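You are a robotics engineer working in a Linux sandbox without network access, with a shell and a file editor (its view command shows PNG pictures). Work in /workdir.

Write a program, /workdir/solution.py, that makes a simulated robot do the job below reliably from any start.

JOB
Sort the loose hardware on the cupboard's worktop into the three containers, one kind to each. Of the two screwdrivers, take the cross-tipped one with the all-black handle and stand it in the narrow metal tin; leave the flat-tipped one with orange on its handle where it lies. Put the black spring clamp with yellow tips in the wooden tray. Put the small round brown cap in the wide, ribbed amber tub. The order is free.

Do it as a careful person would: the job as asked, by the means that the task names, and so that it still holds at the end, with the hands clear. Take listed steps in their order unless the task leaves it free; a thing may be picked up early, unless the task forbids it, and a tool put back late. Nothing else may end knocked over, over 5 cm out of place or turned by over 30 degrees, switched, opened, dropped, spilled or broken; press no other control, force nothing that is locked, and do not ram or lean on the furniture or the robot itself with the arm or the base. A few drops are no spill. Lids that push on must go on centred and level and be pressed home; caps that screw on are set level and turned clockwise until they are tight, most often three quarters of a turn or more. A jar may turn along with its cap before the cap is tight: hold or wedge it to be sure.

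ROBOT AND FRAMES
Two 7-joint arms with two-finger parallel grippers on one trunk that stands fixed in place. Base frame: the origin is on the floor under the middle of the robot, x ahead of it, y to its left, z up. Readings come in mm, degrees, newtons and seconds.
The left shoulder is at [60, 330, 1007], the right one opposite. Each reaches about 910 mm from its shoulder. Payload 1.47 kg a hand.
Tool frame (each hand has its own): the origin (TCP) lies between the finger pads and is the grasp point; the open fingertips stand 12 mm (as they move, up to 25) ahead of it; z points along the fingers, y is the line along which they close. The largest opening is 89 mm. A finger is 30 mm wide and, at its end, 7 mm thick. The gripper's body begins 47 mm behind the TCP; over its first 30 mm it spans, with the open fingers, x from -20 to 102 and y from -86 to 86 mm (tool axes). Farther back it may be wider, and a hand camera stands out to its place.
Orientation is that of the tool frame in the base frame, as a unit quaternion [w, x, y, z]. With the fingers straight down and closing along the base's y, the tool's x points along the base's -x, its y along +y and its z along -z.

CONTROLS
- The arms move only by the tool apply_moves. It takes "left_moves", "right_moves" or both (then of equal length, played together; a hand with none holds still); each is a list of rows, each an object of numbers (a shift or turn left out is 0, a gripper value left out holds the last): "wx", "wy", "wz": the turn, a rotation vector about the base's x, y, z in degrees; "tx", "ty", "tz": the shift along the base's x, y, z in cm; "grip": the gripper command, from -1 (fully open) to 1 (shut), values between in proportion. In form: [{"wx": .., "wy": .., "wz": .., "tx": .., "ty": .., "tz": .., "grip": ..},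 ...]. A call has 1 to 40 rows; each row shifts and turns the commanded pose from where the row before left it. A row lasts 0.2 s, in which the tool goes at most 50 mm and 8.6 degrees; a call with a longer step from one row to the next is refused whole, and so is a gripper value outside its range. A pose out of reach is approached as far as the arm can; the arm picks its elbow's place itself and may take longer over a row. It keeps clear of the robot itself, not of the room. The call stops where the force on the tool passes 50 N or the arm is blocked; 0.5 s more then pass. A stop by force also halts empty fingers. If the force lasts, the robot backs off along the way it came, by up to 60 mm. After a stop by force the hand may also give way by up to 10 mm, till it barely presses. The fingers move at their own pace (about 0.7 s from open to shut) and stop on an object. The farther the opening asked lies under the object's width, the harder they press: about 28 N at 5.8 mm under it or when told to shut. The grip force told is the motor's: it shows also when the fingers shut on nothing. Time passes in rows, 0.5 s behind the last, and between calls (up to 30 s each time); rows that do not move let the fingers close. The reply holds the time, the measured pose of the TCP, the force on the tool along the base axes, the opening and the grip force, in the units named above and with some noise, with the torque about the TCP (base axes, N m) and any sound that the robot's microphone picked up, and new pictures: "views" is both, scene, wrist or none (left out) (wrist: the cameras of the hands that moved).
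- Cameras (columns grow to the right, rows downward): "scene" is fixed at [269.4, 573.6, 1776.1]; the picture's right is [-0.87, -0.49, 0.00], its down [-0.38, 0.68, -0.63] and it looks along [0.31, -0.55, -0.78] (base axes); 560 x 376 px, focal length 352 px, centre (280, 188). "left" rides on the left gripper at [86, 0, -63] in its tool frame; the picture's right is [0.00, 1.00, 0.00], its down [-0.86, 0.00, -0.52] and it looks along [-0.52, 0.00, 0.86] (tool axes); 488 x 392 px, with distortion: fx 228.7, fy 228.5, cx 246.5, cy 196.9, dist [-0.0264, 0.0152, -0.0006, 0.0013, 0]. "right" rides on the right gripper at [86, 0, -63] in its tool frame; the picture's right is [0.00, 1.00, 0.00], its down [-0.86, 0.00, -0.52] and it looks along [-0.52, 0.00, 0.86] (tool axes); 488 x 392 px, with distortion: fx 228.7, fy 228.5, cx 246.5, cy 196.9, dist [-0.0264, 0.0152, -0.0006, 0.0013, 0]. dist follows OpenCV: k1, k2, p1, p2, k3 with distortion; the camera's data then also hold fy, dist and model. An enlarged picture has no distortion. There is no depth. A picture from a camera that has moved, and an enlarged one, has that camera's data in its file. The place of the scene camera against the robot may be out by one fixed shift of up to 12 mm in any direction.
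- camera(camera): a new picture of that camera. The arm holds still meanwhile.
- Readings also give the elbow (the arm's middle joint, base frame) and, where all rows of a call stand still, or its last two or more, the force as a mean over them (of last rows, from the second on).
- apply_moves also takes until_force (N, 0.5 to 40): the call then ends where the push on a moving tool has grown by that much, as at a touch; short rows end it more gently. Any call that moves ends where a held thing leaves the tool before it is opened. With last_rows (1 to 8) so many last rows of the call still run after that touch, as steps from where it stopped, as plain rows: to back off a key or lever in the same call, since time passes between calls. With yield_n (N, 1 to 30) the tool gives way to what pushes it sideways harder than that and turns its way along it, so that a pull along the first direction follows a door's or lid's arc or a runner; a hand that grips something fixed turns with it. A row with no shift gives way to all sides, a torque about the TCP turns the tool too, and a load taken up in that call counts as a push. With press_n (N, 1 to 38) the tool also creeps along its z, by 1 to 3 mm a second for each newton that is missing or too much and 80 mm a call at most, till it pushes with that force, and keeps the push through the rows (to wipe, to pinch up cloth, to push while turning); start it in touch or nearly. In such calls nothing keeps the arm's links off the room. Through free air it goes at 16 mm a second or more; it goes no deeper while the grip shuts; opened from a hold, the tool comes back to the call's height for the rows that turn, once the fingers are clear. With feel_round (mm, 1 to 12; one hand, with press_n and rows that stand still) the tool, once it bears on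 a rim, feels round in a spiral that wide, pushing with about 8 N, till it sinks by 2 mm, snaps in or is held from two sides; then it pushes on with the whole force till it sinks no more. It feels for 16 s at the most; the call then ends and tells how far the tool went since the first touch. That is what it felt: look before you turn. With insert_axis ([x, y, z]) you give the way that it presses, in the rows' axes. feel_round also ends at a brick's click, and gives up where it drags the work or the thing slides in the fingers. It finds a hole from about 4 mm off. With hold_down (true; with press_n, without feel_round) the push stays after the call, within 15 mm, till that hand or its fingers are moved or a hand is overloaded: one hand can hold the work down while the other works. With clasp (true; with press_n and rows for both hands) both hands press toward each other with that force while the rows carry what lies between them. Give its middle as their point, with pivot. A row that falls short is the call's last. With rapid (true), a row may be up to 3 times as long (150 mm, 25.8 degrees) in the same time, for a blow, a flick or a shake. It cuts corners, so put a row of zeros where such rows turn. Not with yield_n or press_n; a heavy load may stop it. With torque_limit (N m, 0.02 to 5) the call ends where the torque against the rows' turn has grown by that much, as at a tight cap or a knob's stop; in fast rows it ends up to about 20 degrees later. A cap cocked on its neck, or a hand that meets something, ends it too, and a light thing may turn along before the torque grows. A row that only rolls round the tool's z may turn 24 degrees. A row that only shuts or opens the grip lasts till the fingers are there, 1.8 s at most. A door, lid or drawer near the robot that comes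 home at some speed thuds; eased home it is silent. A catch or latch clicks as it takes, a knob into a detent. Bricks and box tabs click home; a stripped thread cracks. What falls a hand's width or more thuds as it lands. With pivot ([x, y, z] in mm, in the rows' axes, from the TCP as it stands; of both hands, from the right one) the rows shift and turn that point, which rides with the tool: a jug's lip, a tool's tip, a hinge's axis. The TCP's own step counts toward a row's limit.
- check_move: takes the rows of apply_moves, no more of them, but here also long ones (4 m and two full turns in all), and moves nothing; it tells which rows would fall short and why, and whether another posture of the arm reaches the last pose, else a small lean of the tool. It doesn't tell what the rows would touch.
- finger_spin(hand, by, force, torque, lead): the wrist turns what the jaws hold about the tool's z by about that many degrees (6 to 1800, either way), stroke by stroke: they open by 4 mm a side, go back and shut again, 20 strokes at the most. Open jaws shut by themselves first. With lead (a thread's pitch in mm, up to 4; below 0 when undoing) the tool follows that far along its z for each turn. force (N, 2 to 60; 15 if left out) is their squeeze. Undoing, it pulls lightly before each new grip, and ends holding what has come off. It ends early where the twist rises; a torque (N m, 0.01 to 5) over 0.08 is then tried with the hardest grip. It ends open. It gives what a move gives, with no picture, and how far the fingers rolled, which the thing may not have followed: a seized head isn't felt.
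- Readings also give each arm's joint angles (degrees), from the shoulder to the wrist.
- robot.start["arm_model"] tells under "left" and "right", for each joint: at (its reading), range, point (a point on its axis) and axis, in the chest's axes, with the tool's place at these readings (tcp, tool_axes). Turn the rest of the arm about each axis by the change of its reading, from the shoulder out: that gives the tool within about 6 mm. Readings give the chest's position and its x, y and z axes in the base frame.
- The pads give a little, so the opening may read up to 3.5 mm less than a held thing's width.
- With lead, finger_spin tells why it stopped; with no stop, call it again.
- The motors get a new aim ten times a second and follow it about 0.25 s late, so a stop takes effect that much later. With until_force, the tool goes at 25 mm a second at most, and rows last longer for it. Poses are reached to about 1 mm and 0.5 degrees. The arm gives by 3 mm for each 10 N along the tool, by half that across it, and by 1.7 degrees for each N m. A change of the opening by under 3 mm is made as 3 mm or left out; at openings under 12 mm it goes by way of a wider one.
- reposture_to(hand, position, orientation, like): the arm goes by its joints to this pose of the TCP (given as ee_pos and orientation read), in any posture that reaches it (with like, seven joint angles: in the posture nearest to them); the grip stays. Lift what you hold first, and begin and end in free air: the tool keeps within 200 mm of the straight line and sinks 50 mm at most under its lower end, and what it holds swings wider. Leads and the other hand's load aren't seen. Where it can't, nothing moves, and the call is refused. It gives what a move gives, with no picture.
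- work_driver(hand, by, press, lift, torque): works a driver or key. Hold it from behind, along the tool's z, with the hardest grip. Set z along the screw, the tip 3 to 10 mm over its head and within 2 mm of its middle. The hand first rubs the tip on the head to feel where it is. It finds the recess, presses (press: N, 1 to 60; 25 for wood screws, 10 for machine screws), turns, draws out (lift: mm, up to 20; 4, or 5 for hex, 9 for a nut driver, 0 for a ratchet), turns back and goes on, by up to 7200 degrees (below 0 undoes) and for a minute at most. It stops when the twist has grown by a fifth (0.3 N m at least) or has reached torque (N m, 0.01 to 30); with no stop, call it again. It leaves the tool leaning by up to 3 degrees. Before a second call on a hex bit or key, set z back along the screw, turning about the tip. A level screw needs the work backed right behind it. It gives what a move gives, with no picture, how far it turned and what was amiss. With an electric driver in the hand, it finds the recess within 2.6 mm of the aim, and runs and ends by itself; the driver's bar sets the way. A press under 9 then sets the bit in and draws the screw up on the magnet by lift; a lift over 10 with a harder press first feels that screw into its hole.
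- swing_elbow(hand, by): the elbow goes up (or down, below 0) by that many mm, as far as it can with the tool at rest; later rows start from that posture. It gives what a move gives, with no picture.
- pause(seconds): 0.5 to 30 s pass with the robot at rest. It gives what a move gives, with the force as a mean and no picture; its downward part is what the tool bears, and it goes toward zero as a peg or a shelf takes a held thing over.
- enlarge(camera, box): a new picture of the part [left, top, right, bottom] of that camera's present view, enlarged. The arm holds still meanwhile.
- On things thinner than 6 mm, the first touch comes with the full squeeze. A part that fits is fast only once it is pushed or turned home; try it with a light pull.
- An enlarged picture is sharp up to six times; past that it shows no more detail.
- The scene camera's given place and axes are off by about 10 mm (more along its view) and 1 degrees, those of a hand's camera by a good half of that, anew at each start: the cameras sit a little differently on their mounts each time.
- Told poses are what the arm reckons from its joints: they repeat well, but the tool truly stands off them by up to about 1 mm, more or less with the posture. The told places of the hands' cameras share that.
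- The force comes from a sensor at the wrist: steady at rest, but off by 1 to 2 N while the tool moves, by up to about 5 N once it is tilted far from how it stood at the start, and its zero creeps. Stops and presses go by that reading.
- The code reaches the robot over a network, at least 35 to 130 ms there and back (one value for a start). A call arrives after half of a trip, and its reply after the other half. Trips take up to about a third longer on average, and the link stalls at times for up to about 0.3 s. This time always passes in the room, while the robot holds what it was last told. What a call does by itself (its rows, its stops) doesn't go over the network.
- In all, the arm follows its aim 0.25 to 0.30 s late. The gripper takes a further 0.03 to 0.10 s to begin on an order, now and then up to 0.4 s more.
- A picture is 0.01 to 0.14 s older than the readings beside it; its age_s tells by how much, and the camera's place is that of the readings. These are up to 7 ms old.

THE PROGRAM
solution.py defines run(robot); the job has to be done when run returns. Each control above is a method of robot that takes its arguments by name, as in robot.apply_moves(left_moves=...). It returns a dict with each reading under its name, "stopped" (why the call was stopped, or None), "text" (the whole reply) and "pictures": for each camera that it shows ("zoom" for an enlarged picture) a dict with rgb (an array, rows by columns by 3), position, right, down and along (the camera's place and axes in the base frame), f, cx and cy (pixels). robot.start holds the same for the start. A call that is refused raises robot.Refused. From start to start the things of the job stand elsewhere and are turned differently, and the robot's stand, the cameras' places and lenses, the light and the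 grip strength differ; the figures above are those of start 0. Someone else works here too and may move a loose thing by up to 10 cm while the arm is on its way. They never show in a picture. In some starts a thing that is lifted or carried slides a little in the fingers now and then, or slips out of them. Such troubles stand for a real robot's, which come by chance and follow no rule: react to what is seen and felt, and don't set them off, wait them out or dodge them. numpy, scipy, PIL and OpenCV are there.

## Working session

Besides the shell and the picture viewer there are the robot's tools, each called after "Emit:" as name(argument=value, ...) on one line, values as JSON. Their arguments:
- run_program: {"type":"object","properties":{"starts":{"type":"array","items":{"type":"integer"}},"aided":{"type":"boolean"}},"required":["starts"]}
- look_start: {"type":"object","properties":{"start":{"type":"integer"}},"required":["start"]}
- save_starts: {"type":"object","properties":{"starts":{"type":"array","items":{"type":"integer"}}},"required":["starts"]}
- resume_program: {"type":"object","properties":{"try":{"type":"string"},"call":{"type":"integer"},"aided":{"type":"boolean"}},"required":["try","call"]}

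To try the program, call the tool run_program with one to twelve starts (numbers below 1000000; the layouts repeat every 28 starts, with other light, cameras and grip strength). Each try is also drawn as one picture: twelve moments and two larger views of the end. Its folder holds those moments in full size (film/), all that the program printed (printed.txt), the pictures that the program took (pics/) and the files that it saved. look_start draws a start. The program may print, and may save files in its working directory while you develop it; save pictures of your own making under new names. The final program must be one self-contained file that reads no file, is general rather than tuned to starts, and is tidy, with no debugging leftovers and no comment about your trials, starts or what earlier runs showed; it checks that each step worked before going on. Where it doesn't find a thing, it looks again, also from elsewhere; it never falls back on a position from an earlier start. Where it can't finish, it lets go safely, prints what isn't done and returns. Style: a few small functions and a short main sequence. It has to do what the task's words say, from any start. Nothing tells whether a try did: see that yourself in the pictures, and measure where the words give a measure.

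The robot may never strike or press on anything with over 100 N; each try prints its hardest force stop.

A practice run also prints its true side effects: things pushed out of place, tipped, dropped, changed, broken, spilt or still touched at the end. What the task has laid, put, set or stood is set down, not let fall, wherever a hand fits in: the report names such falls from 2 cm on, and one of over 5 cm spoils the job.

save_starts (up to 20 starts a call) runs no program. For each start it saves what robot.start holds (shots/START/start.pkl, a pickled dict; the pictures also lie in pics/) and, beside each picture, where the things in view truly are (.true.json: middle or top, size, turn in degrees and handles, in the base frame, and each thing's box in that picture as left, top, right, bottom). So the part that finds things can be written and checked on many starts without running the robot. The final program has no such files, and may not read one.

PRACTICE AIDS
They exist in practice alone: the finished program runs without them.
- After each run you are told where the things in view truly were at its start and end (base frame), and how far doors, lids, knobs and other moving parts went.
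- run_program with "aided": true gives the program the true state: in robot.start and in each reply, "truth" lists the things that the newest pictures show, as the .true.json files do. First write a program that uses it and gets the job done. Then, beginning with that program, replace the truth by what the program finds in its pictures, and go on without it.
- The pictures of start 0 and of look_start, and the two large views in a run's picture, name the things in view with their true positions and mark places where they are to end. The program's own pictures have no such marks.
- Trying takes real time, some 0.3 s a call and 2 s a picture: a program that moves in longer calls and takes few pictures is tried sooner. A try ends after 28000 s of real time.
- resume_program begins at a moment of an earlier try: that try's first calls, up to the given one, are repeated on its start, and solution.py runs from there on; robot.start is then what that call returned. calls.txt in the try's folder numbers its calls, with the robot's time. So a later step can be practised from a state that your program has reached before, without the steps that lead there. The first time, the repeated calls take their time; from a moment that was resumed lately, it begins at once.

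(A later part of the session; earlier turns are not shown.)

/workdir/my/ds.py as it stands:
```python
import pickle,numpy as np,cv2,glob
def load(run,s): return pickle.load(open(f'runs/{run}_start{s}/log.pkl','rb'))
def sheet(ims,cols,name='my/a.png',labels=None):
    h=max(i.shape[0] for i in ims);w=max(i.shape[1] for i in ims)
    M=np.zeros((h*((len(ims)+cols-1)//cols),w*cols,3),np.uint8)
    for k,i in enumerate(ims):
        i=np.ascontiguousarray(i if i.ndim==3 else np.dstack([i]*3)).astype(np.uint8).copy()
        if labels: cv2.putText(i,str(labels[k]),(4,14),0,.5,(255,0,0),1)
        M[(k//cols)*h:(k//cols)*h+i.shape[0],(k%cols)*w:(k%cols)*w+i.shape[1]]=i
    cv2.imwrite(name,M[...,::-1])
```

```bash
cd /workdir && cat src/d_jobs.py src/e_main.py
```

```text
# ---------------------------------------------------------------- room for the hand

MARGIN = 22.0  # kept between a travelling hand, with its load, and everything else
NO_LOAD = np.empty((0, 3))


def gaps(points, things):
    """For each wall of the things, how far the points are beside it and above it."""
    for name, frame in things.items():
        local = frame.inverse()(points)
        for a, b, half, height in SOLIDS[name]:
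            span, offset = np.subtract(b, a), local[:, :2] - a
            along = np.clip(offset @ span / max(span @ span, 1), 0, 1)
            yield np.linalg.norm(offset - along[:, None] * span, axis=1) - half, local[:, 2] - height


def clearance(points, things):
    """The least distance from these points to any of the things; below 0 where they overlap."""
    return min((np.maximum(beside, above).min() for beside, above in gaps(points, things)), default=np.inf)


def solid_points(name):
    """Points round a thing, in its own frame."""
    return np.vstack([line((*a, z), (*b, z), 6) + rim for a, b, half, height in SOLIDS[name]
                      for z in (0, height) for rim in ring(half, 0, 6)])


def without(things, *names):
    return {name: frame for name, frame in things.items() if name not in names}


def free_route(hand, things, goal, load=NO_LOAD, lowest=0.0):
    """Poses from the hand's place to one over the goal, each lifted just enough to pass over the things."""
    start, shape = hand.pose, np.vstack([hand_points(hand.opening), load])
    poses, route = [start, *hand.between(start, goal, step=30)], []
    for t, pose in zip(np.linspace(0, 1, len(poses)), poses):
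        pose = hand.within_reach(pose.raised_to(max(start.pos[2] + t**3 * (goal.pos[2] - start.pos[2]), lowest)))
        points = pose.frame(shape)
        lifts = [(MARGIN - above - 3 * np.maximum(beside - MARGIN, 0)).max() for beside, above in gaps(points, things)]
        route.append(hand.within_reach(pose.moved(max(0, WORKTOP + MARGIN - points[:, 2].min(), *lifts) * UP)))
    return route


# ---------------------------------------------------------------- choosing a grasp

Grasp = namedtuple("Grasp", "pose width cost")
Plan = namedtuple("Plan", "hand grasp opening place")
HOVER = 100.0


def pinch(point, yaw, tilt, width, cost, floor):
    """The grasp whose pads meet this point, with the closed fingertips just over the floor."""
    lean = np.radians(tilt)
    z = floor + 2.5 + finger_reach(width) * np.cos(lean) + 14 * abs(np.sin(lean))
    pos = point - (z - point[2]) * np.tan(lean) * heading(yaw)
    return Grasp(Pose(np.array([*pos[:2], z]), yaw, tilt), width, cost)


def cap_grasps(cap):
    for yaw, tilt in product(range(-180, 180, 15), (17, 21, 25, 29)):
        yield pinch(cap((0, 0, 9)) + 4 * heading(yaw), yaw, tilt, 38, (tilt - 17) / 2, cap.pos[2])


def clamp_grasps(clamp):
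    """Across the body near the pivot, or else on one of the two handles."""
    spots = [(4, 0, 0, 58, 0), (18, 0, 0, 56, 3), (-44, 32, -12, 20, 20), (-44, -32, 12, 20, 20)]
    for (x, y, angle, width, cost), flip, tilt in product(spots, (0, 180), (0, 12, 24, 36, -12)):
        yield pinch(clamp((x, y, 12)), clamp.yaw + angle + flip, tilt, width, cost + abs(tilt - 12) / 8, clamp.pos[2])


def screwdriver_grasps(driver):
    """On the shaft, so that the handle can go all the way down into the tin."""
    for x, tilt in product((20, 32, 44), (-16, -8, 0)):
        yield pinch(driver((x, 0, SHAFT_HEIGHT)), driver.yaw, tilt, 6, (x - 20) / 6 + (tilt + 16) / 6, driver.pos[2])


# ---------------------------------------------------------------- choosing how to set down

def level_tilt(held):
    """The tool's tilt at which the held thing is level, as it lay."""
    return np.degrees(np.arctan2(held.axes[0, 2], -held.axes[2, 2]))


def tub_places(hand, tub, held):
    """The hand only fits with its widest part in the tub's middle and its camera over the rim."""
    for swing in (0, 20, -20):
        pose = Pose(tub((0, 0, 105)), hand.arm_bearing(tub.pos) + swing, level_tilt(held))
        along, depth = pose.frame.axes[:, 2], pose.frame(held.pos)[2] - tub.pos[2] - FLOOR["tub"]
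        yield pose.moved(-along * depth / along[2]), abs(swing) / 10


def tray_places(hand, tray, held):
    """The clamp lies level, about along the tray and in its middle."""
    skew = (Pose(np.zeros(3), 0, level_tilt(held)).frame @ held).yaw
    for flip, swing, nearer in product((0, 180), (0, 12, -12, 24, -24), (0, 10)):
        pose = Pose(np.zeros(3), tray.yaw + flip + swing - skew, level_tilt(held))
        spot = tray((0, 0, FLOOR["tray"])) - nearer * heading(hand.arm_bearing(tray.pos))
        pose = pose.moved(spot - (pose.frame @ held)((-8, 0, 0)))
        room = clearance((pose.frame @ held)(solid_points("clamp")), {"tray": tray})
        if room > 6:
            yield pose, max(16 - room, 0) / 4 + abs(swing) / 24


def tin_places(hand, tin, held):
    """The screwdriver stands upright on its butt in the tin's middle."""
    for swing in (0, 15, -15, 30, -30, 45, -45):
        pose = Pose(np.zeros(3), hand.arm_bearing(tin.pos) + swing, level_tilt(held) + 90)
        yield pose.moved(tin((0, 0, FLOOR["tin"])) - (pose.frame @ held)(BUTT)), abs(swing) / 15


Job = namedtuple("Job", "thing container grasps places")
JOBS = [Job("clamp", "tray", clamp_grasps, tray_places),
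        Job("cap", "tub", cap_grasps, tub_places),
        Job("screwdriver", "tin", screwdriver_grasps, tin_places)]


def entry(job, place):
    """The pose from which the thing is lowered into its container, just over the rim."""
    rise = SOLIDS[job.container][0][3] - FLOOR[job.container] + MARGIN + 3
    axis = place.frame.axes[:, 2] if job.container == "tub" else -UP
    return place.moved(axis * rise / axis[2])


def strain(hand, pose):
    return max(abs(hand.twist(pose)) - 60, 0) / 25 + max(hand.stretch(pose) - 520, 0) / 30


def best_place(hand, job, things, held, opening, yaw):
    """The (cost, pose) of the best way to set the held thing down, the hand now facing yaw; None if there is none."""
    others, shape, options = without(things, job.thing, "tub" if job.container == "tub" else None), hand_points(opening + 8), []
    for pose, cost in job.places(hand, things[job.container], held):
        if hand.reaches(pose) and hand.reaches(entry(job, pose)):
            room = clearance(pose.frame(shape), others)
            if room > 0:
                options.append((cost + strain(hand, pose) + max(12 - room, 0) + abs(wrap(pose.yaw - yaw)) / 60, pose))
    return min(options, key=lambda option: option[0], default=None)


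def plans(hands, job, things):
    """All ways to do the job that leave the hand room, the best one first."""
    thing, found = things[job.thing], []
    for grasp in job.grasps(thing):
        able = [hand for hand in hands if hand.reaches(grasp.pose) and hand.reaches(grasp.pose.moved(HOVER * UP))]
        if not able:
            continue
        rooms = []
        for gap in (13, 9, 5):
            opening = min(grasp.width + 2 * gap, FULL_OPENING)
            points = grasp.pose.frame(hand_points(opening))
            rooms.append((min(clearance(points, without(things, job.thing)), clearance(points, {job.thing: thing}) + 2), opening))
        room, opening = max(rooms)
        for hand in able if room > 1 else []:
            place = best_place(hand, job, things, grasp.pose.frame.inverse() @ thing, grasp.width, grasp.pose.yaw)
            if place:
                cost = grasp.cost + place[0] + strain(hand, grasp.pose) + 2 * max(8 - room, 0)
                found.append((cost, Plan(hand, grasp, opening, place[1])))
    return [plan for _, plan in sorted(found, key=lambda option: option[0])]


# ---------------------------------------------------------------- keeping track of the worktop

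LIKE = 0.42  # the least score at which a thing counts as seen
SURVEY = [(670, 170, 440, 0, 31), (470, 220, 440, 0, 31), (600, 170, 350, -70, 31), (600, 170, 350, 60, 10)]
SURVEY_SHIFTS = [(0, 0, 0), (-50, 90, 0), (0, -90, 20)]


class Bench:
    """The two hands, and where they last saw each thing."""

    def __init__(self, robot):
        readings = dict(robot.start)
        self.hands = [Hand(robot, side, readings) for side in SHOULDER]
        self.things, self.put_away, self.shifts = {}, set(), cycle(SURVEY_SHIFTS)

    def other(self, hand):
        return self.hands[hand is self.hands[0]]

    def travel(self, hand, goal, load=NO_LOAD, exactly=True):
        """Go to the goal, or to a free pose near it, by the lowest route that the arm can follow."""
        for lowest in WORKTOP + np.array([0, 150, 260]):
            route = free_route(hand, self.things, goal, load, lowest) + [goal] * exactly
            if hand.can_follow(*route):
                return hand.move(*route)
        raise Setback(f"the {hand.side} arm has no free way")

    def look(self, hand, pose=None):
        if pose:
            self.travel(hand, pose, exactly=False)
            hand.open_to(FULL_OPENING)
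        picture = hand.call("enlarge", camera=hand.side, box=[0, 0, 488, 392])["pictures"]["zoom"]
        return View(picture, hand, [part for each in self.hands for part in each.parts()])

    def look_down(self, spot, back=0.0):
        """Look at this spot from above with the nearer hand, the other one out of the way."""
        hand = self.hands[int(spot[1] < 0)]
        self.other(hand).park()
        return self.look(hand, camera_over(spot[0] - back, spot[1], WORKTOP + 340, hand.arm_bearing(spot) / 2))

    def look_across(self, hand, container, facing):
        """Look at a container from the side of the other hand, which works there."""
        target = self.things[container]((0, 0, 110))
        eye = target + 290 * heading(facing + 90 * hand.outward) - 50 * heading(facing) + 220 * UP
        return self.look(hand, camera_over(*eye, bearing(target - eye), LENS_TILT + 45))

    def survey(self):
        """Look over the whole worktop with both cameras, from other places each time."""
        views, shift = [], next(self.shifts)
        for hand in self.hands:
            self.other(hand).park()
            own = []
            for *eye, yaw, tilt in SURVEY:
                x, y, z = np.add(eye, shift)
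                own.append(self.look(hand, camera_over(x, y * hand.outward, WORKTOP + z, yaw * hand.outward, tilt)))
            calibrate(hand, own)
            views += own
        self.update(views)

    def update(self, views, names=LOOSE, hiding=None):
        """Correct the places of these things; one that is not where it was is searched for, or else forgotten."""
        for name in (name for name in names if name not in self.put_away):
            others = {**without(self.things, name), **(hiding or {})}
            if name in self.things:
                sighting = fit(name, self.things[name], views, others)
                if sighting.share < 0.5:
                    continue
            if name not in self.things or sighting.score < LIKE + 0.15:
                known = [sighting] if name in self.things else []
                sighting = max(known + [search(name, views, others)], key=lambda s: s.score)
            if sighting.score > LIKE:
                self.things[name] = sighting.frame
            else:
                self.things.pop(name, None)


# ---------------------------------------------------------------- the steps of a job

def choose_plan(bench, job):
    """Look at the thing from straight above, and choose how to take it."""
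    for _ in range(3):
        if job.thing not in bench.things or job.container not in bench.things:
            raise Setback(f"the {job.thing} or the {job.container} was not found")
        spot = bench.things[job.thing].pos
        bench.update([bench.look_down(spot)])
        if job.thing in bench.things and job.container in bench.things and np.linalg.norm(bench.things[job.thing].pos - spot) < 30:
            break
    else:
        raise Setback(f"the {job.thing} does not lie still")
    for plan in plans(bench.hands, job, bench.things)[:12]:
        hover = plan.grasp.pose.moved(HOVER * UP)
        if plan.hand.can_follow(hover, plan.grasp.pose, hover, entry(job, plan.place), plan.place):
            return plan
    raise Setback(f"there is no room to take the {job.thing}")


def check_still_there(bench, hand, name):
    before = bench.things[name]
    now, score, _ = fit(name, before, [bench.look(hand)], without(bench.things, name))
    if score < 0.3 or np.linalg.norm(now.pos - before.pos) > 13 or abs(wrap(now.yaw - before.yaw)) > 10:
        raise Setback(f"the {name} is no longer where it lay")


def pick_up(bench, job, plan):
    """Take the thing and lift it off the worktop; returns its frame in the hand."""
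    hand, grasp = plan.hand, plan.grasp
    bench.other(hand).park()
    hand.open_to(plan.opening)
    bench.travel(hand, grasp.pose.moved(HOVER * UP))
    check_still_there(bench, hand, job.thing)
    if hand.feel_toward(grasp.pose) > 4:
        raise Setback(f"the fingers met something on their way to the {job.thing}")
    check_still_there(bench, hand, job.thing)
    hand.open_to(0)
    if not hand.holding or abs(hand.opening - grasp.width) > 3 + grasp.width / 8:
        hand.open_to(plan.opening)
        raise Setback(f"the fingers did not close on the {job.thing}")
    return hand.frame.inverse() @ bench.things.pop(job.thing)


def check_held(bench, job, hand, held, side_view=None):
    """Make sure that the hand still has the thing; returns its frame in the hand, where it may have slid."""
    if job.thing == "clamp":
        sighting = fit("clamp", hand.frame @ held, [bench.look(hand)], {}, PINCHED)
    elif job.thing == "screwdriver" and side_view:
        sighting = fit("handle", hand.frame @ held, [side_view], {"tin": bench.things["tin"]}, PINCHED)
    else:
        sighting = Sighting(None, 0.0, 0.0)
    if not hand.holding:
        raise Setback(f"the {job.thing} slipped out of the fingers")
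    return hand.frame.inverse() @ sighting.frame if sighting.score > LIKE else held


def line_up(bench, job, hand, held):
    """Bring the thing over its container, looking at both until they are in line; returns the pose for setting it down."""
    for looks in range(5):
        option = job.container in bench.things and best_place(hand, job, bench.things, held, hand.opening, hand.pose.yaw)
        if not option:
            raise Setback(f"the {job.container} is not in reach")
        place = option[1]
        lined_up = looks and np.linalg.norm((entry(job, place).frame @ held).pos - hand.frame(held.pos)) < 10
        bench.travel(hand, entry(job, place), held(solid_points(job.thing)))
        if lined_up:
            return place
        side_view = bench.look_across(bench.other(hand), job.container, place.yaw if job.container == "tin" else hand.arm_bearing(place.pos))
        held = check_held(bench, job, hand, held, side_view)
        bench.update([bench.look(hand), side_view], [job.container], {job.thing: hand.frame @ held})
    raise Setback(f"the {job.thing} does not line up with the {job.container}")


def set_down(job, hand, place):
    """Lower the thing until it rests in the container, let go and draw the hand out."""
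    above = entry(job, place)
    down = (place.pos - above.pos) / np.linalg.norm(place.pos - above.pos)
    if hand.feel_toward(place.moved(15 * down), force=3) > 15 + 16 or not hand.holding:
        hand.follow(above, step=10)
        raise Setback(f"the {job.thing} did not come to rest in the {job.container}")
    hand.open_to(hand.opening + 8)
    if job.container == "tin":
        hand.open_to(80)
        hand.follow(hand.pose.moved(-85 * heading(hand.pose.yaw)), step=10)
    else:
        hand.feel_toward(above, force=6)
    hand.rise()


def is_put_away(bench, job):
    """Look whether the thing is in its container, and note it if so."""
    if job.container not in bench.things:
        return False
    name, container = job.thing, bench.things[job.container]
    if name == "screwdriver":
        name, views = "standing screwdriver", [bench.look_down(container.pos, back) for back in (130, 90)]
        leans = [container @ small_move(np.array([0, 0, 0, x, y, 0])) for x, y in product((-9, -3, 3, 9), repeat=2)]
        found = [fit(name, frame, views, {}, LEANING) for frame in leans]
    else:
        views = [bench.look_down(container.pos)]
        found = [fit(name, frame, views, {}) for frame in likely_places(name, views, {}, FLOOR[job.container], container.pos)]
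    inside = [s for s in found if s.score > LIKE and np.linalg.norm((s.frame.pos - container.pos)[:2]) < 65]
    if inside:
        bench.things.pop(job.thing, None)
        bench.things[name] = container if job.thing == "screwdriver" else max(inside, key=lambda s: s.score).frame
        bench.put_away.add(job.thing)
    return bool(inside)


def put_back(bench, job, plan, held):
    """Lay a thing that cannot be put away down where it lay."""
    hand, spot = plan.hand, plan.grasp.pose
    with suppress(Setback):
        bench.travel(hand, spot.moved(40 * UP), held(solid_points(job.thing)))
    hand.feel_toward(hand.pose.raised_to(spot.pos[2] - 2))
    hand.open_to(plan.opening)


def do_job(bench, job):
    plan = choose_plan(bench, job)
    hand, held = plan.hand, pick_up(bench, job, plan)
    try:
        hand.move(hand.pose.moved(30 * UP), step=15)
        held = check_held(bench, job, hand, held)
        set_down(job, hand, line_up(bench, job, hand, held))
    except Setback:
        if hand.holding:
            put_back(bench, job, plan, held)
        raise
    if not is_put_away(bench, job):
        raise Setback(f"the {job.thing} is not to be seen in the {job.container}")


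def run(robot):
    bench, reasons = Bench(robot), {}
    for job in [job for _ in range(2) for job in JOBS for _ in range(4)]:
        if job.thing in bench.put_away:
            continue
        try:
            if job.thing not in bench.things or job.container not in bench.things:
                bench.survey()
            if job.thing not in reasons or not is_put_away(bench, job):
                do_job(bench, job)
        except Setback as setback:
            reasons[job.thing] = setback
            for hand in bench.hands:
                hand.rise()
    for hand in bench.hands:
        hand.park()
    for job in JOBS:
        if job.thing not in bench.put_away:
            print(f"Not done: the {job.thing} is not in the {job.container}; {reasons[job.thing]}.")
```

```bash
cd /workdir && cat my/dbg.py my/lib.py my/v1.py; ls runs | tail -30
```

```text
# ---- DEBUG (not in the final file)
import pickle, time, traceback
def log(*a): print(*a,file=open('trace.txt','a'))
TRUTH={}; PICS=[]
NAMES={'cross screwdriver':'screwdriver','spring clamp':'clamp','lid':'cap','swab tin':'tin','wooden tray':'tray','wax tub':'tub','amber glue tub':'tub','flat screwdriver':'flat screwdriver'}
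def note_truth(rep):
    for t in rep.get('truth',[]):
        n=NAMES.get(t['name'])
        if n and ('centre' in t or n not in TRUTH or 'centre' not in TRUTH[n] or n in('tub','tin')):
            c=t.get('centre',t.get('top')); o=TRUTH.get(n)
            if o and 'centre' in o and 'centre' not in t and np.hypot(*np.subtract(c,o['centre'])[:2])<2: continue
            TRUTH[n]=t
def true_frame(n):
    t=TRUTH[n]; c=t.get('centre',t.get('top')); yaw=t['yaw'] if 'centre' in t else 90
    f=lying(c[0],c[1],yaw)
    return Frame(f((8,-22.5,0)),f.axes) if n=='clamp' else f
def _r(a): return '['+' '.join(str(int(round(v))) for v in a)+']'
class Spy:
    def __init__(s,robot): s.r=robot; s.start=robot.start; s.Refused=robot.Refused; s.n=0; s.st=dict(robot.start); note_truth(robot.start)
    def __getattr__(s,k):
        def f(**kw):
            rep=getattr(s.r,k)(**kw); s.n+=1; note_truth(rep); s.st.update(rep)
            if k=='apply_moves':
                h='left' if 'left_moves' in kw else 'right'; rows=kw[h+'_moves']
                log(f"#{s.n} t={rep['t']} {h[0]} n={len(rows)}",'g=%.2f'%rows[-1]['grip'] if 'grip' in rows[-1] else '', 'uf' if 'until_force' in kw else '',_r(rep[h+'_ee_pos']),'j',_r(rep[h+'_joint angles']),'w',rep[h+'_width'],'F',rep[h+'_force'],(rep['stopped'] or '')[11:70],*[f'{a}={b}' for a,b in rep.items() if 'sound' in a])
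            elif k=='check_move':
                if 'fall short' in rep['text']: log(f'#{s.n} check',rep['text'][:160])
            elif rep.get('pictures'):
                log(f'#{s.n} pic {len(PICS)}',kw['camera'])
                PICS.append(dict(n=s.n,cam=kw.get('camera'),box=kw.get('box'),pic=list(rep['pictures'].values())[0],truth=dict(TRUTH),seen=[t['name'] for t in rep.get('truth',[])],st={a:b for a,b in s.st.items() if a not in('pictures','truth','text','arm_model')}))
            return rep
        return f
_fit=fit
def fit(name,frame,views,others,freedom=LYING,**k):
    s=_fit(name,frame,views,others,freedom,**k); e=''
    if name in TRUTH and freedom==LYING:
        t=true_frame(name); y=wrap(s.frame.yaw-t.yaw); e='err'+_r([*t.inverse()(s.frame.pos)[:2],0 if name in ROUND else (y+90)%180-90 if name=='tray' else y])
    d=frame.inverse()@s.frame
    if s.share: log(f'  fit {name} {s.score:.2f}/{s.share:.1f}',_r([*s.frame.pos,s.frame.yaw]),'d',_r([*d.pos,*Rotation.from_matrix(d.axes).as_rotvec(degrees=True)]),e,'by',sys._getframe(2 if '<' in sys._getframe(1).f_code.co_name else 1).f_code.co_name)
    return s
import sys
_cal=calibrate
def calibrate(hand,views): _cal(hand,views); log('CAL',hand.side,np.round(hand.mount_error,2).tolist()); PICS[-1]['cal']=hand.mount_error
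_cp=choose_plan
def choose_plan(b,job):
    p=_cp(b,job); g=p.grasp.pose; log('PLAN',job.thing,p.hand.side,_r([*g.pos,g.yaw,g.tilt]),p.grasp.width,p.opening,'->',_r([*p.place.pos,p.place.yaw,p.place.tilt])); return p
class Setback(Exception):
    def __init__(s,*a): super().__init__(*a); log('SETBACK',*a); print('sb:',a[0][:48]+('..slip' if 'left the tool' in a[0] else ''))
_run=run
def run(robot):
    try: _run(Spy(robot))
    finally: pickle.dump(PICS,open('log.pkl','wb'))
import sys,time;sys.path.insert(0,'my')
from ds import *
np.set_printoptions(precision=1,suppress=True,linewidth=170)
exec(''.join(open(f'src/{n}.py').read() for n in('a_head','b_hand','c_sight')))
NAMES={'cross screwdriver':'screwdriver','spring clamp':'clamp','lid':'cap','swab tin':'tin','wooden tray':'tray','wax tub':'tub','amber glue tub':'tub','flat screwdriver':'flat screwdriver'}
def tframes(truth):
    out={}
    for t in sorted(truth.values(),key=lambda t:'centre' in t):
        n=NAMES.get(t['name'])
        if n:
            c=t.get('centre',t.get('top')); f=lying(c[0],c[1],t['yaw'] if 'centre' in t else 90)
            out[n]=Frame(f((8,-22.5,0)),f.axes) if n=='clamp' else f
    return out
def mkhands(): return {h:Hand(None,h,{}) for h in('left','right')}
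def mkview(e,H):
    for h in H.values(): h.readings=e['st']
    return View(e['pic'],H[e['cam']],[p for h in H.values() if h.side+'_ee_pos' in e['st'] for p in h.parts()])
def err(f,t,n):
    d=t.inverse()(f.pos); y=wrap(f.yaw-t.yaw)
    if n=='tray': y=(y+90)%180-90
    return np.array([*d[:2],0 if n in('cap','tin','tub') else y])
def overlay(v,rgb,name,frame,col=(0,255,0),z=1):
    im=cv2.resize(rgb,None,fx=z,fy=z,interpolation=cv2.INTER_CUBIC) if z!=1 else rgb.copy()
    for c,ps in LOOKS[name].items():
        m=silhouette([(v.pixels(frame(p))+.5)*z-.5 for p in ps],im.shape[:2])>.75
        im[m&~ndimage.binary_erosion(m)]=col
    return im
def without(t,*n): return {k:v for k,v in t.items() if k not in n}
import sys;sys.path.insert(0,'my')
from ds import *
L=load(sys.argv[1],sys.argv[2]); print(len(L))
idx=[int(a) for a in sys.argv[3].split(',')] if len(sys.argv)>3 else range(len(L))
sc=float(sys.argv[4]) if len(sys.argv)>4 else .5
sheet([cv2.resize(L[i]['pic']['rgb'],None,fx=sc,fy=sc,interpolation=cv2.INTER_AREA) for i in idx],int(3.3/sc),labels=[f"{i} {L[i]['cam'][0]} #{L[i]['n']}" for i in idx])
005_start4
005_start5
005_start6
005_start7
005_start8
005_start9
006_start4
006_start9
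007_start0
007_start1
007_start2
007_start3
007_start4
007_start5
008_start10
008_start11
008_start12
008_start13
008_start14
008_start15
008_start16
008_start17
008_start6
008_start7
008_start8
008_start9
009_start18
009_start19
009_start6
009_start7
```

```bash
cd /workdir && cat my/ds.py; cut -c1-170 runs/009_start7/trace.txt | grep -v "^  fit" | head -120
```

```text
import pickle,numpy as np,cv2,glob
def load(run,s): return pickle.load(open(f'runs/{run}_start{s}/log.pkl','rb'))
def sheet(ims,cols,name='my/a.png',labels=None):
    h=max(i.shape[0] for i in ims);w=max(i.shape[1] for i in ims)
    M=np.zeros((h*((len(ims)+cols-1)//cols),w*cols,3),np.uint8)
    for k,i in enumerate(ims):
        i=np.ascontiguousarray(i if i.ndim==3 else np.dstack([i]*3)).astype(np.uint8).copy()
        if labels: cv2.putText(i,str(labels[k]),(4,14),0,.5,(255,0,0),1)
        M[(k//cols)*h:(k//cols)*h+i.shape[0],(k%cols)*w:(k%cols)*w+i.shape[1]]=i
    cv2.imwrite(name,M[...,::-1])
#1 t=5.2 r n=23   [309 -371 1193] j [-4 -64 -5 135 0 78 -7] w 88.7 F [1.0, 2.2, -0.6] 
#2 t=6.0 r n=1 g=-1.00  [309 -371 1192] j [-4 -64 -5 135 0 78 -7] w 88.7 F [0.8, 2.1, -0.9] 
#4 t=11.5 l n=24   [628 170 1193] j [21 1 -2 90 -11 59 22] w 88.7 F [0.2, -0.9, 0.2] 
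#5 t=12.4 l n=1 g=-1.00  [628 171 1192] j [21 1 -2 91 -11 59 22] w 88.7 F [0.1, -0.4, 0.1] 
#6 pic 0 left
#8 t=14.7 l n=8   [429 220 1191] j [23 -38 0 125 -13 65 26] w 88.7 F [-0.3, 0.4, -0.1] 
#9 t=15.6 l n=1 g=-1.00  [429 219 1192] j [23 -38 0 124 -13 65 26] w 88.7 F [0.1, -0.6, 0.3] 
#10 pic 1 left
#12 t=18.4 l n=10   [586 209 1102] j [49 1 -48 101 32 69 -78] w 88.7 F [0.2, 2.1, 0.2] 
#13 t=19.2 l n=1 g=-1.00  [586 209 1102] j [49 1 -48 101 32 69 -78] w 88.7 F [-0.1, 2.3, 0.0] 
#14 pic 2 left
#16 t=23.6 l n=18   [564 107 1123] j [52 18 -31 71 0 92 82] w 88.7 F [-0.3, -0.9, 0.5] 
#17 t=24.4 l n=1 g=-1.00  [564 107 1123] j [52 19 -31 71 0 92 82] w 88.7 F [0.1, -0.9, 0.3] 
#18 pic 3 left
CAL left [-2.22, 0.71, -6.03, -0.9, -0.28, 0.24]
#19 t=28.6 l n=9   [309 370 1192] j [57 -76 -17 132 -40 97 36] w 88.7 F [0.1, -0.3, 0.4] 
#20 t=29.4 l n=1 g=-1.00  [309 370 1192] j [57 -76 -17 132 -40 97 36] w 88.7 F [0.1, -0.2, 0.2] 
#22 t=33.1 r n=14   [629 -169 1192] j [-4 1 23 90 -12 59 23] w 88.7 F [1.0, 2.2, -0.6] 
#23 t=33.9 r n=1 g=-1.00  [629 -169 1192] j [-4 1 23 90 -12 59 23] w 88.7 F [0.9, 2.1, -0.8] 
#24 pic 4 right
#26 t=36.5 r n=8   [429 -221 1192] j [1 -40 14 125 2 64 13] w 88.7 F [0.6, 2.2, -0.6] 
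#27 t=37.3 r n=1 g=-1.00  [429 -221 1192] j [1 -40 14 125 2 64 13] w 88.7 F [0.7, 2.2, -0.7] 
#28 pic 5 right
#30 t=40.0 r n=10   [586 -209 1103] j [19 1 -17 101 31 68 -78] w 88.7 F [1.0, 2.0, -0.8] 
#31 t=40.9 r n=1 g=-1.00  [585 -208 1102] j [19 1 -17 101 31 68 -77] w 88.7 F [0.7, 1.8, -1.1] 
#32 pic 6 right
#34 t=45.2 r n=18   [563 -106 1123] j [28 16 1 71 -10 92 88] w 88.7 F [0.4, 0.3, 0.1] 
#35 t=46.0 r n=1 g=-1.00  [564 -107 1124] j [28 16 1 71 -10 92 88] w 88.7 F [0.5, 0.3, 0.2] 
#36 pic 7 right
CAL right [-2.01, -1.85, -5.75, -0.27, 0.19, 0.14]
#37 t=53.8 r n=9   [309 -370 1192] j [33 -69 -14 134 -26 85 20] w 88.7 F [1.1, 2.1, -0.8] 
#38 t=55.4 r n=1 g=-1.00  [309 -370 1192] j [33 -69 -14 134 -26 85 20] w 88.7 F [0.8, 2.2, -0.8] 
#40 t=58.3 l n=11   [502 192 1092] j [78 -39 -45 129 -47 57 44] w 88.7 F [0.0, 0.3, 0.5] 
#41 t=59.1 l n=1 g=-1.00  [502 192 1092] j [78 -39 -45 130 -48 57 44] w 88.7 F [-0.1, -0.2, 0.1] 
#42 pic 8 left
PLAN clamp left [534 186 878 4 36] 58 68 -> [610 28 886 -90 36]
#44 t=63.1 r n=1   [308 -370 1192] j [33 -70 -14 134 -26 85 20] w 88.7 F [1.3, 2.0, -0.9] 
#45 t=64.0 r n=1 g=-1.00  [308 -370 1192] j [33 -70 -14 134 -26 85 20] w 88.7 F [1.1, 1.9, -0.9] 
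#46 t=65.2 l n=1 g=-0.53  [502 193 1092] j [78 -39 -45 130 -48 57 44] w 68.0 F [-0.2, 0.0, 0.0] 
#48 t=67.3 l n=7   [535 186 978] j [75 -20 -53 138 -61 34 69] w 68.0 F [0.1, -0.6, 0.4] 
#49 pic 9 left
#50 t=72.9 l n=23  uf [534 186 878] j [71 2 -58 141 -71 9 86] w 68.0 F [0.0, -0.5, 0.3] row 23 (left hand): the force on the tool changed by as muc
#51 t=73.7 l n=1  uf [534 187 878] j [71 2 -57 141 -70 9 85] w 68.0 F [-0.9, -0.1, 0.7] 
#52 pic 10 left
#53 t=75.4 l n=1 g=1.00  [534 186 878] j [71 2 -57 141 -70 9 85] w 59.8 F [-0.4, -0.1, 2.9] 
#54 t=76.6 l n=2   [534 187 908] j [71 -6 -56 141 -66 17 78] w 59.8 F [0.0, -0.4, -0.8] 
#55 pic 11 left
#57 t=80.5 l n=15   [610 25 959] j [153 -52 -104 87 -38 66 -42] w 59.8 F [-0.5, 1.3, -0.9] 
#59 t=83.2 r n=10   [450 -169 1082] j [70 -62 -70 163 -49 -7 -13] w 88.7 F [1.6, 4.4, -1.5] 
#60 t=84.0 r n=1 g=-1.00  [450 -169 1081] j [70 -62 -70 163 -49 -8 -13] w 88.7 F [1.9, 3.9, -1.5] 
#61 pic 12 right
#62 pic 13 left
#63 pic 14 left
#65 t=85.7 l n=3   [608 24 958] j [152 -52 -104 87 -37 66 -42] w 59.8 F [-0.2, 1.6, -0.9] 
#66 t=90.2 l n=19  uf [609 24 884] j [153 -57 -108 92 -42 58 -41] w 59.8 F [-0.2, 1.8, 0.5] row 19 (left hand): the force on the tool changed by as muc
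#67 t=91.2 l n=2  uf [609 24 884] j [152 -57 -108 93 -42 57 -41] w 59.8 F [-0.5, 2.1, 0.7] row 2 (left hand): the force on the tool changed by as much
#68 t=92.3 l n=1 g=-0.52  [609 24 884] j [152 -57 -108 93 -42 57 -41] w 68.0 F [-0.3, 1.7, 0.4] 
#69 t=96.3 l n=17  uf [608 24 959] j [152 -53 -103 88 -38 65 -42] w 68.0 F [0.0, 1.6, 0.1] 
#70 t=97.5 l n=3   [609 24 1080] j [159 -48 -100 69 -33 83 -44] w 68.0 F [0.1, 1.8, -0.2] 
#71 t=100.7 r n=9   [310 -370 1192] j [30 -69 -14 134 -24 84 18] w 88.7 F [1.1, 2.0, -0.8] 
#72 t=102.4 r n=1 g=-1.00  [308 -370 1192] j [30 -69 -14 134 -24 84 18] w 88.7 F [1.0, 2.0, -0.8] 
#74 t=105.4 l n=11   [569 40 1092] j [119 -8 -83 108 -25 45 33] w 68.0 F [-0.4, 0.0, 0.2] 
#75 t=106.5 l n=1 g=-1.00  [569 40 1092] j [119 -8 -83 108 -25 45 33] w 88.7 F [-0.2, 0.2, 0.3] 
#76 pic 15 left
#77 t=109.6 l n=10   [308 369 1192] j [63 -77 -16 131 -42 101 39] w 88.7 F [0.0, -0.7, 0.3] 
#78 t=110.4 l n=1 g=-1.00  [308 370 1192] j [63 -77 -16 131 -42 101 39] w 88.7 F [-0.1, -0.6, 0.4] 
#80 t=112.7 r n=8   [428 -303 1091] j [34 -50 -21 145 -28 54 25] w 88.7 F [0.9, 2.1, -0.8] 
#81 t=113.5 r n=1 g=-1.00  [428 -302 1092] j [34 -50 -21 145 -28 54 25] w 88.7 F [1.1, 1.9, -0.8] 
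#82 pic 16 right
PLAN cap right [468 -303 880 45 17] 38 56 -> [647 -311 892 2 17]
#84 t=115.5 l n=1   [309 370 1192] j [63 -77 -17 131 -42 101 39] w 88.7 F [-0.1, -0.4, 0.6] 
#85 t=116.3 l n=1 g=-1.00  [309 370 1192] j [63 -77 -17 131 -42 101 39] w 88.7 F [-0.1, -0.5, 0.4] 
#86 t=117.6 r n=1 g=-0.26  [428 -302 1092] j [34 -50 -21 145 -28 54 25] w 56.1 F [1.1, 1.9, -0.8] 
#88 t=119.9 r n=8   [469 -303 980] j [60 -37 -54 138 -24 53 -24] w 56.1 F [0.7, 1.4, -0.5] 
#89 pic 17 right
#90 t=125.2 r n=23  uf [468 -303 878] j [67 -28 -69 148 -26 33 -27] w 56.1 F [0.8, 1.2, -0.4] 
#91 pic 18 right
#92 t=126.5 r n=1 g=1.00  [468 -303 878] j [66 -28 -69 148 -26 33 -27] w 37.1 F [0.9, 1.2, -0.6] 
#93 t=127.5 r n=2   [469 -303 908] j [63 -31 -64 146 -26 39 -26] w 37.1 F [0.9, 1.0, -1.1] 
SETBACK the cap slipped out of the fingers
#94 t=128.9 r n=4   [468 -304 1080] j [60 -39 -47 124 -20 69 -24] w 37.1 F [0.7, 0.9, -0.9] 
#95 t=130.8 r n=6   [308 -370 1192] j [27 -69 -13 135 -22 83 15] w 37.1 F [1.4, 1.8, -0.8] 
#96 t=132.0 r n=1 g=-1.00  [308 -370 1192] j [26 -68 -13 135 -22 83 15] w 88.7 F [1.0, 1.8, -0.6] 
#98 t=135.0 l n=11   [579 259 1191] j [94 -36 -58 102 -49 73 38] w 88.7 F [-0.1, -0.5, 0.3] 
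#99 t=135.9 l n=1 g=-1.00  [579 260 1192] j [94 -36 -58 102 -49 73 38] w 88.7 F [-0.2, -0.4, 0.0] 
#100 pic 19 left
#102 t=138.2 l n=8   [378 310 1192] j [70 -64 -23 128 -46 91 45] w 88.7 F [-0.3, -0.5, 0.3] 
#103 t=139.0 l n=1 g=-1.00  [379 310 1192] j [70 -64 -24 128 -46 92 45] w 88.7 F [0.0, -0.5, 0.4] 
#104 pic 20 left
#106 t=141.8 l n=10   [535 299 1101] j [104 -78 -57 106 -52 90 -27] w 88.7 F [-0.7, 2.5, 0.8] 
#107 t=142.6 l n=1 g=-1.00  [535 299 1102] j [104 -78 -57 107 -52 90 -27] w 88.7 F [0.1, 2.2, -0.1] 
#108 pic 21 left
#110 t=147.0 l n=18   [513 196 1124] j [113 -17 -79 93 -27 92 95] w 88.7 F [0.1, -0.7, 0.2] 
#111 t=147.8 l n=1 g=-1.00  [513 195 1124] j [113 -17 -78 93 -27 92 95] w 88.7 F [0.1, -0.7, 0.1] 
#112 pic 22 left
CAL left [-2.76, 1.35, -6.32, -0.85, -0.21, 0.21]
#113 t=151.6 l n=8   [309 370 1191] j [82 -82 -15 129 -51 114 50] w 88.7 F [-0.2, -0.5, 0.1] 
#114 t=152.4 l n=1 g=-1.00  [309 370 1191] j [82 -82 -15 129 -51 114 50] w 88.7 F [-0.1, -0.4, 0.1] 
#116 t=155.4 r n=11   [578 -260 1191] j [37 -14 -23 105 -14 58 17] w 88.7 F [1.0, 1.9, -0.8] 
#117 t=156.2 r n=1 g=-1.00  [578 -260 1192] j [37 -14 -23 105 -14 58 17] w 88.7 F [1.1, 1.8, -0.7] 
#118 pic 23 right
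#120 t=158.8 r n=8   [379 -310 1192] j [32 -54 -12 131 -22 73 23] w 88.7 F [1.1, 1.7, -0.6] 
#121 t=159.6 r n=1 g=-1.00  [379 -310 1192] j [32 -54 -12 131 -22 73 23] w 88.7 F [1.1, 1.8, -0.8] 
#122 pic 24 right
#124 t=162.5 r n=10   [536 -299 1101] j [83 -43 -68 110 -15 69 -53] w 88.7 F [1.0, 1.2, -1.2] 
#125 t=163.3 r n=1 g=-1.00  [535 -298 1101] j [82 -43 -68 110 -15 68 -53] w 88.7 F [1.0, 1.4, -1.2] 
#126 pic 25 right
#128 t=167.7 r n=18   [513 -196 1123] j [47 -2 -25 94 -11 86 83] w 88.7 F [0.0, -0.3, 0.1] 
#129 t=168.6 r n=1 g=-1.00  [513 -197 1123] j [47 -2 -25 94 -11 86 82] w 88.7 F [0.3, -0.3, 0.1] 
#130 pic 26 right
CAL right [-1.78, -2.06, -6.03, -0.3, 0.17, 0.11]
#131 t=173.0 l n=1   [309 370 1192] j [82 -82 -15 129 -51 114 50] w 88.7 F [-0.1, -0.5, 0.3] 
#132 t=173.8 l n=1 g=-1.00  [309 370 1192] j [82 -82 -15 129 -51 114 50] w 88.7 F [-0.2, -0.2, 0.1] 
#134 t=176.5 r n=10   [590 -312 1093] j [50 -17 -44 120 -21 43 16] w 88.7 F [1.2, 1.7, -0.7] 
#135 t=177.3 r n=1 g=-1.00  [590 -313 1093] j [50 -17 -43 121 -21 43 16] w 88.7 F [1.2, 1.7, -0.8] 
#136 pic 27 right
SETBACK the cap or the tub was not found
#137 t=179.4 r n=7   [309 -370 1191] j [32 -70 -14 134 -26 85 19] w 88.7 F [1.3, 2.1, -0.7] 
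#138 t=180.3 r n=1 g=-1.00  [309 -370 1191] j [33 -70 -15 134 -25 85 19] w 88.7 F [1.0, 1.9, -0.9] 
#140 t=184.2 l n=16   [628 80 1213] j [153 -36 -88 72 -62 86 51] w 88.7 F [0.2, -0.3, 0.6] 
```

```bash
cd /workdir && ls runs/009_start7; sed -n 90,96p runs/009_start7/calls.txt | cut -c1-400; python -c "
import sys;sys.path.insert(0,'my')
from ds import *
for s in (7,18):
  L=load('009',s)
  for i,e in enumerate(L[:30]):
    st=e['st'];h=e['cam']
    print(i,h[0],[round(v) for v in st[h+'_ee_pos']],[round(v) for v in st[h+'_elbow']],[round(v) for v in st[h+'_joint angles']],st[h+'_width'],st[h+'_finger_force'])
"
```

```text
calls.txt
film
film.png
log.pkl
pics
printed.txt
solution.py
trace.txt
90 125.2 s apply_moves
91 125.2 s enlarge
92 126.5 s apply_moves
93 127.5 s apply_moves
94 128.9 s apply_moves
95 130.8 s apply_moves
96 132.0 s apply_moves
0 l [628, 171, 1192] [114, 311, 1299] [21, 1, -2, 91, -11, 59, 22] 88.7 0.2
1 l [429, 219, 1192] [-66, 385, 1271] [23, -38, 0, 124, -13, 65, 26] 88.7 0.1
2 l [586, 209, 1102] [117, 323, 1299] [49, 1, -48, 101, 32, 69, -78] 88.7 0.0
3 l [564, 107, 1123] [165, 240, 1270] [52, 19, -31, 71, 0, 92, 82] 88.7 0.1
4 r [629, -169, 1192] [117, -313, 1299] [-4, 1, 23, 90, -12, 59, 23] 88.7 0.0
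5 r [429, -221, 1192] [-88, -319, 1265] [1, -40, 14, 125, 2, 64, 13] 88.7 0.0
6 r [585, -208, 1102] [115, -327, 1299] [19, 1, -17, 101, 31, 68, -77] 88.7 0.0
7 r [564, -107, 1124] [177, -268, 1274] [28, 16, 1, 71, -10, 92, 88] 88.7 0.1
8 l [502, 192, 1092] [63, 489, 1259] [78, -39, -45, 130, -48, 57, 44] 88.7 0.0
9 l [535, 186, 978] [82, 408, 1293] [75, -20, -53, 138, -61, 34, 69] 68.0 0.2
10 l [534, 187, 878] [115, 306, 1299] [71, 2, -57, 141, -70, 9, 85] 68.0 0.2
11 l [534, 187, 908] [101, 343, 1302] [71, -6, -56, 141, -66, 17, 78] 59.8 25.8
12 r [450, -169, 1081] [19, -581, 1161] [70, -62, -70, 163, -49, -8, -13] 88.7 0.1
13 l [610, 25, 959] [296, 394, 1177] [153, -52, -104, 87, -38, 66, -42] 59.8 25.7
14 l [610, 25, 959] [296, 394, 1177] [153, -52, -104, 87, -38, 66, -42] 59.8 25.7
15 l [569, 40, 1092] [122, 334, 1298] [119, -8, -83, 108, -25, 45, 33] 88.7 0.0
16 r [428, -302, 1092] [-89, -452, 1234] [34, -50, -21, 145, -28, 54, 25] 88.7 0.1
17 r [469, -303, 980] [20, -483, 1259] [60, -37, -54, 138, -24, 53, -24] 56.1 0.0
18 r [468, -303, 878] [57, -460, 1275] [67, -28, -69, 148, -26, 33, -27] 56.1 0.1
19 l [579, 260, 1192] [113, 477, 1260] [94, -36, -58, 102, -49, 73, 38] 88.7 0.1
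20 l [379, 310, 1192] [-3, 565, 1179] [70, -64, -24, 128, -46, 92, 45] 88.7 0.1
21 l [535, 299, 1102] [170, 592, 1095] [104, -78, -57, 107, -52, 90, -27] 88.7 0.2
22 l [513, 195, 1124] [137, 379, 1290] [113, -17, -78, 93, -27, 92, 95] 88.7 0.0
23 r [578, -260, 1192] [53, -361, 1303] [37, -14, -23, 105, -14, 58, 17] 88.7 0.1
24 r [379, -310, 1192] [-108, -449, 1222] [32, -54, -12, 131, -22, 73, 23] 88.7 0.0
25 r [535, -298, 1101] [84, -519, 1236] [82, -43, -68, 110, -15, 68, -53] 88.7 0.2
26 r [513, -197, 1123] [101, -318, 1302] [47, -2, -25, 94, -11, 86, 82] 88.7 0.1
27 r [590, -313, 1093] [56, -392, 1298] [50, -17, -43, 121, -21, 43, 16] 88.7 0.0
28 l [628, 80, 1212] [235, 362, 1246] [152, -36, -88, 72, -62, 86, 51] 88.7 0.1
29 l [429, 130, 1212] [153, 485, 1243] [110, -45, -38, 110, -57, 96, 67] 88.7 0.0
0 l [629, 169, 1192] [116, 310, 1299] [27, 1, -8, 90, -11, 59, 22] 88.8 0.2
1 l [429, 220, 1191] [-60, 401, 1270] [29, -38, -4, 124, -17, 66, 29] 88.8 0.1
2 l [586, 209, 1102] [116, 322, 1299] [63, 2, -62, 101, 32, 69, -78] 88.8 0.0
3 l [564, 105, 1123] [162, 228, 1268] [59, 20, -41, 71, 3, 92, 80] 88.8 0.0
4 r [628, -169, 1192] [115, -313, 1299] [-4, 1, 24, 91, -12, 59, 23] 88.8 0.1
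5 r [429, -220, 1192] [-88, -318, 1265] [0, -40, 14, 125, 2, 64, 13] 88.8 0.0
6 r [586, -209, 1102] [118, -327, 1299] [18, 1, -17, 101, 31, 69, -77] 88.8 0.1
7 r [564, -107, 1123] [179, -267, 1272] [28, 17, 1, 71, -10, 93, 88] 88.8 0.0
8 l [522, 257, 1092] [81, 538, 1219] [84, -50, -52, 127, -59, 67, 46] 88.8 0.1
9 l [555, 253, 976] [153, 476, 1249] [105, -36, -80, 118, -48, 66, 56] 84.2 0.0
10 l [555, 253, 877] [181, 478, 1235] [114, -38, -96, 125, -57, 54, 61] 84.2 0.0
11 l [555, 253, 907] [169, 477, 1242] [110, -37, -91, 123, -53, 57, 59] 60.1 27.6
12 r [454, -165, 1081] [32, -591, 1148] [73, -64, -72, 162, -47, -5, -17] 88.8 0.0
13 l [607, 53, 950] [313, 406, 1145] [152, -61, -94, 84, -54, 80, -35] 60.1 27.9
14 l [607, 53, 950] [313, 406, 1145] [152, -61, -94, 84, -54, 80, -35] 60.1 27.9
15 l [572, 50, 1092] [183, 405, 1268] [128, -29, -81, 106, -52, 57, 48] 88.8 0.0
16 r [429, -293, 1092] [-86, -446, 1239] [33, -48, -19, 144, -26, 54, 24] 88.8 0.1
17 r [470, -293, 980] [36, -492, 1256] [66, -38, -59, 136, -22, 56, -39] 56.1 0.0
18 r [470, -293, 881] [70, -477, 1266] [74, -31, -75, 144, -24, 38, -42] 56.1 0.0
19 l [572, -52, 1082] [315, 481, 978] [140, -98, -76, 112, -80, 30, -12] 88.8 0.1
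20 r [610, -301, 1021] [120, -311, 1298] [68, 4, -66, 112, 5, 50, -3] 37.3 27.9
21 r [591, -301, 1092] [63, -417, 1292] [63, -21, -53, 120, -29, 44, 22] 88.8 0.1
22 r [427, -158, 1092] [1, -474, 1261] [60, -41, -23, 139, -35, 55, 41] 88.8 0.0
23 r [465, -119, 980] [103, -271, 1295] [93, 6, -61, 111, -9, 74, -61] 31.7 0.2
24 r [466, -119, 881] [106, -221, 1280] [89, 16, -59, 121, 0, 58, -64] 31.7 0.0
25 l [579, 260, 1191] [127, 489, 1249] [98, -40, -58, 102, -54, 76, 41] 88.8 0.1
26 l [378, 310, 1192] [14, 574, 1171] [74, -66, -24, 127, -48, 94, 47] 88.8 0.0
27 l [536, 299, 1101] [179, 592, 1083] [106, -81, -55, 106, -54, 92, -25] 88.8 0.0
28 l [514, 197, 1124] [156, 402, 1280] [118, -24, -78, 92, -33, 95, 99] 88.8 0.1
29 r [579, -261, 1192] [65, -398, 1297] [62, -19, -43, 105, -25, 60, 24] 88.8 0.0
```

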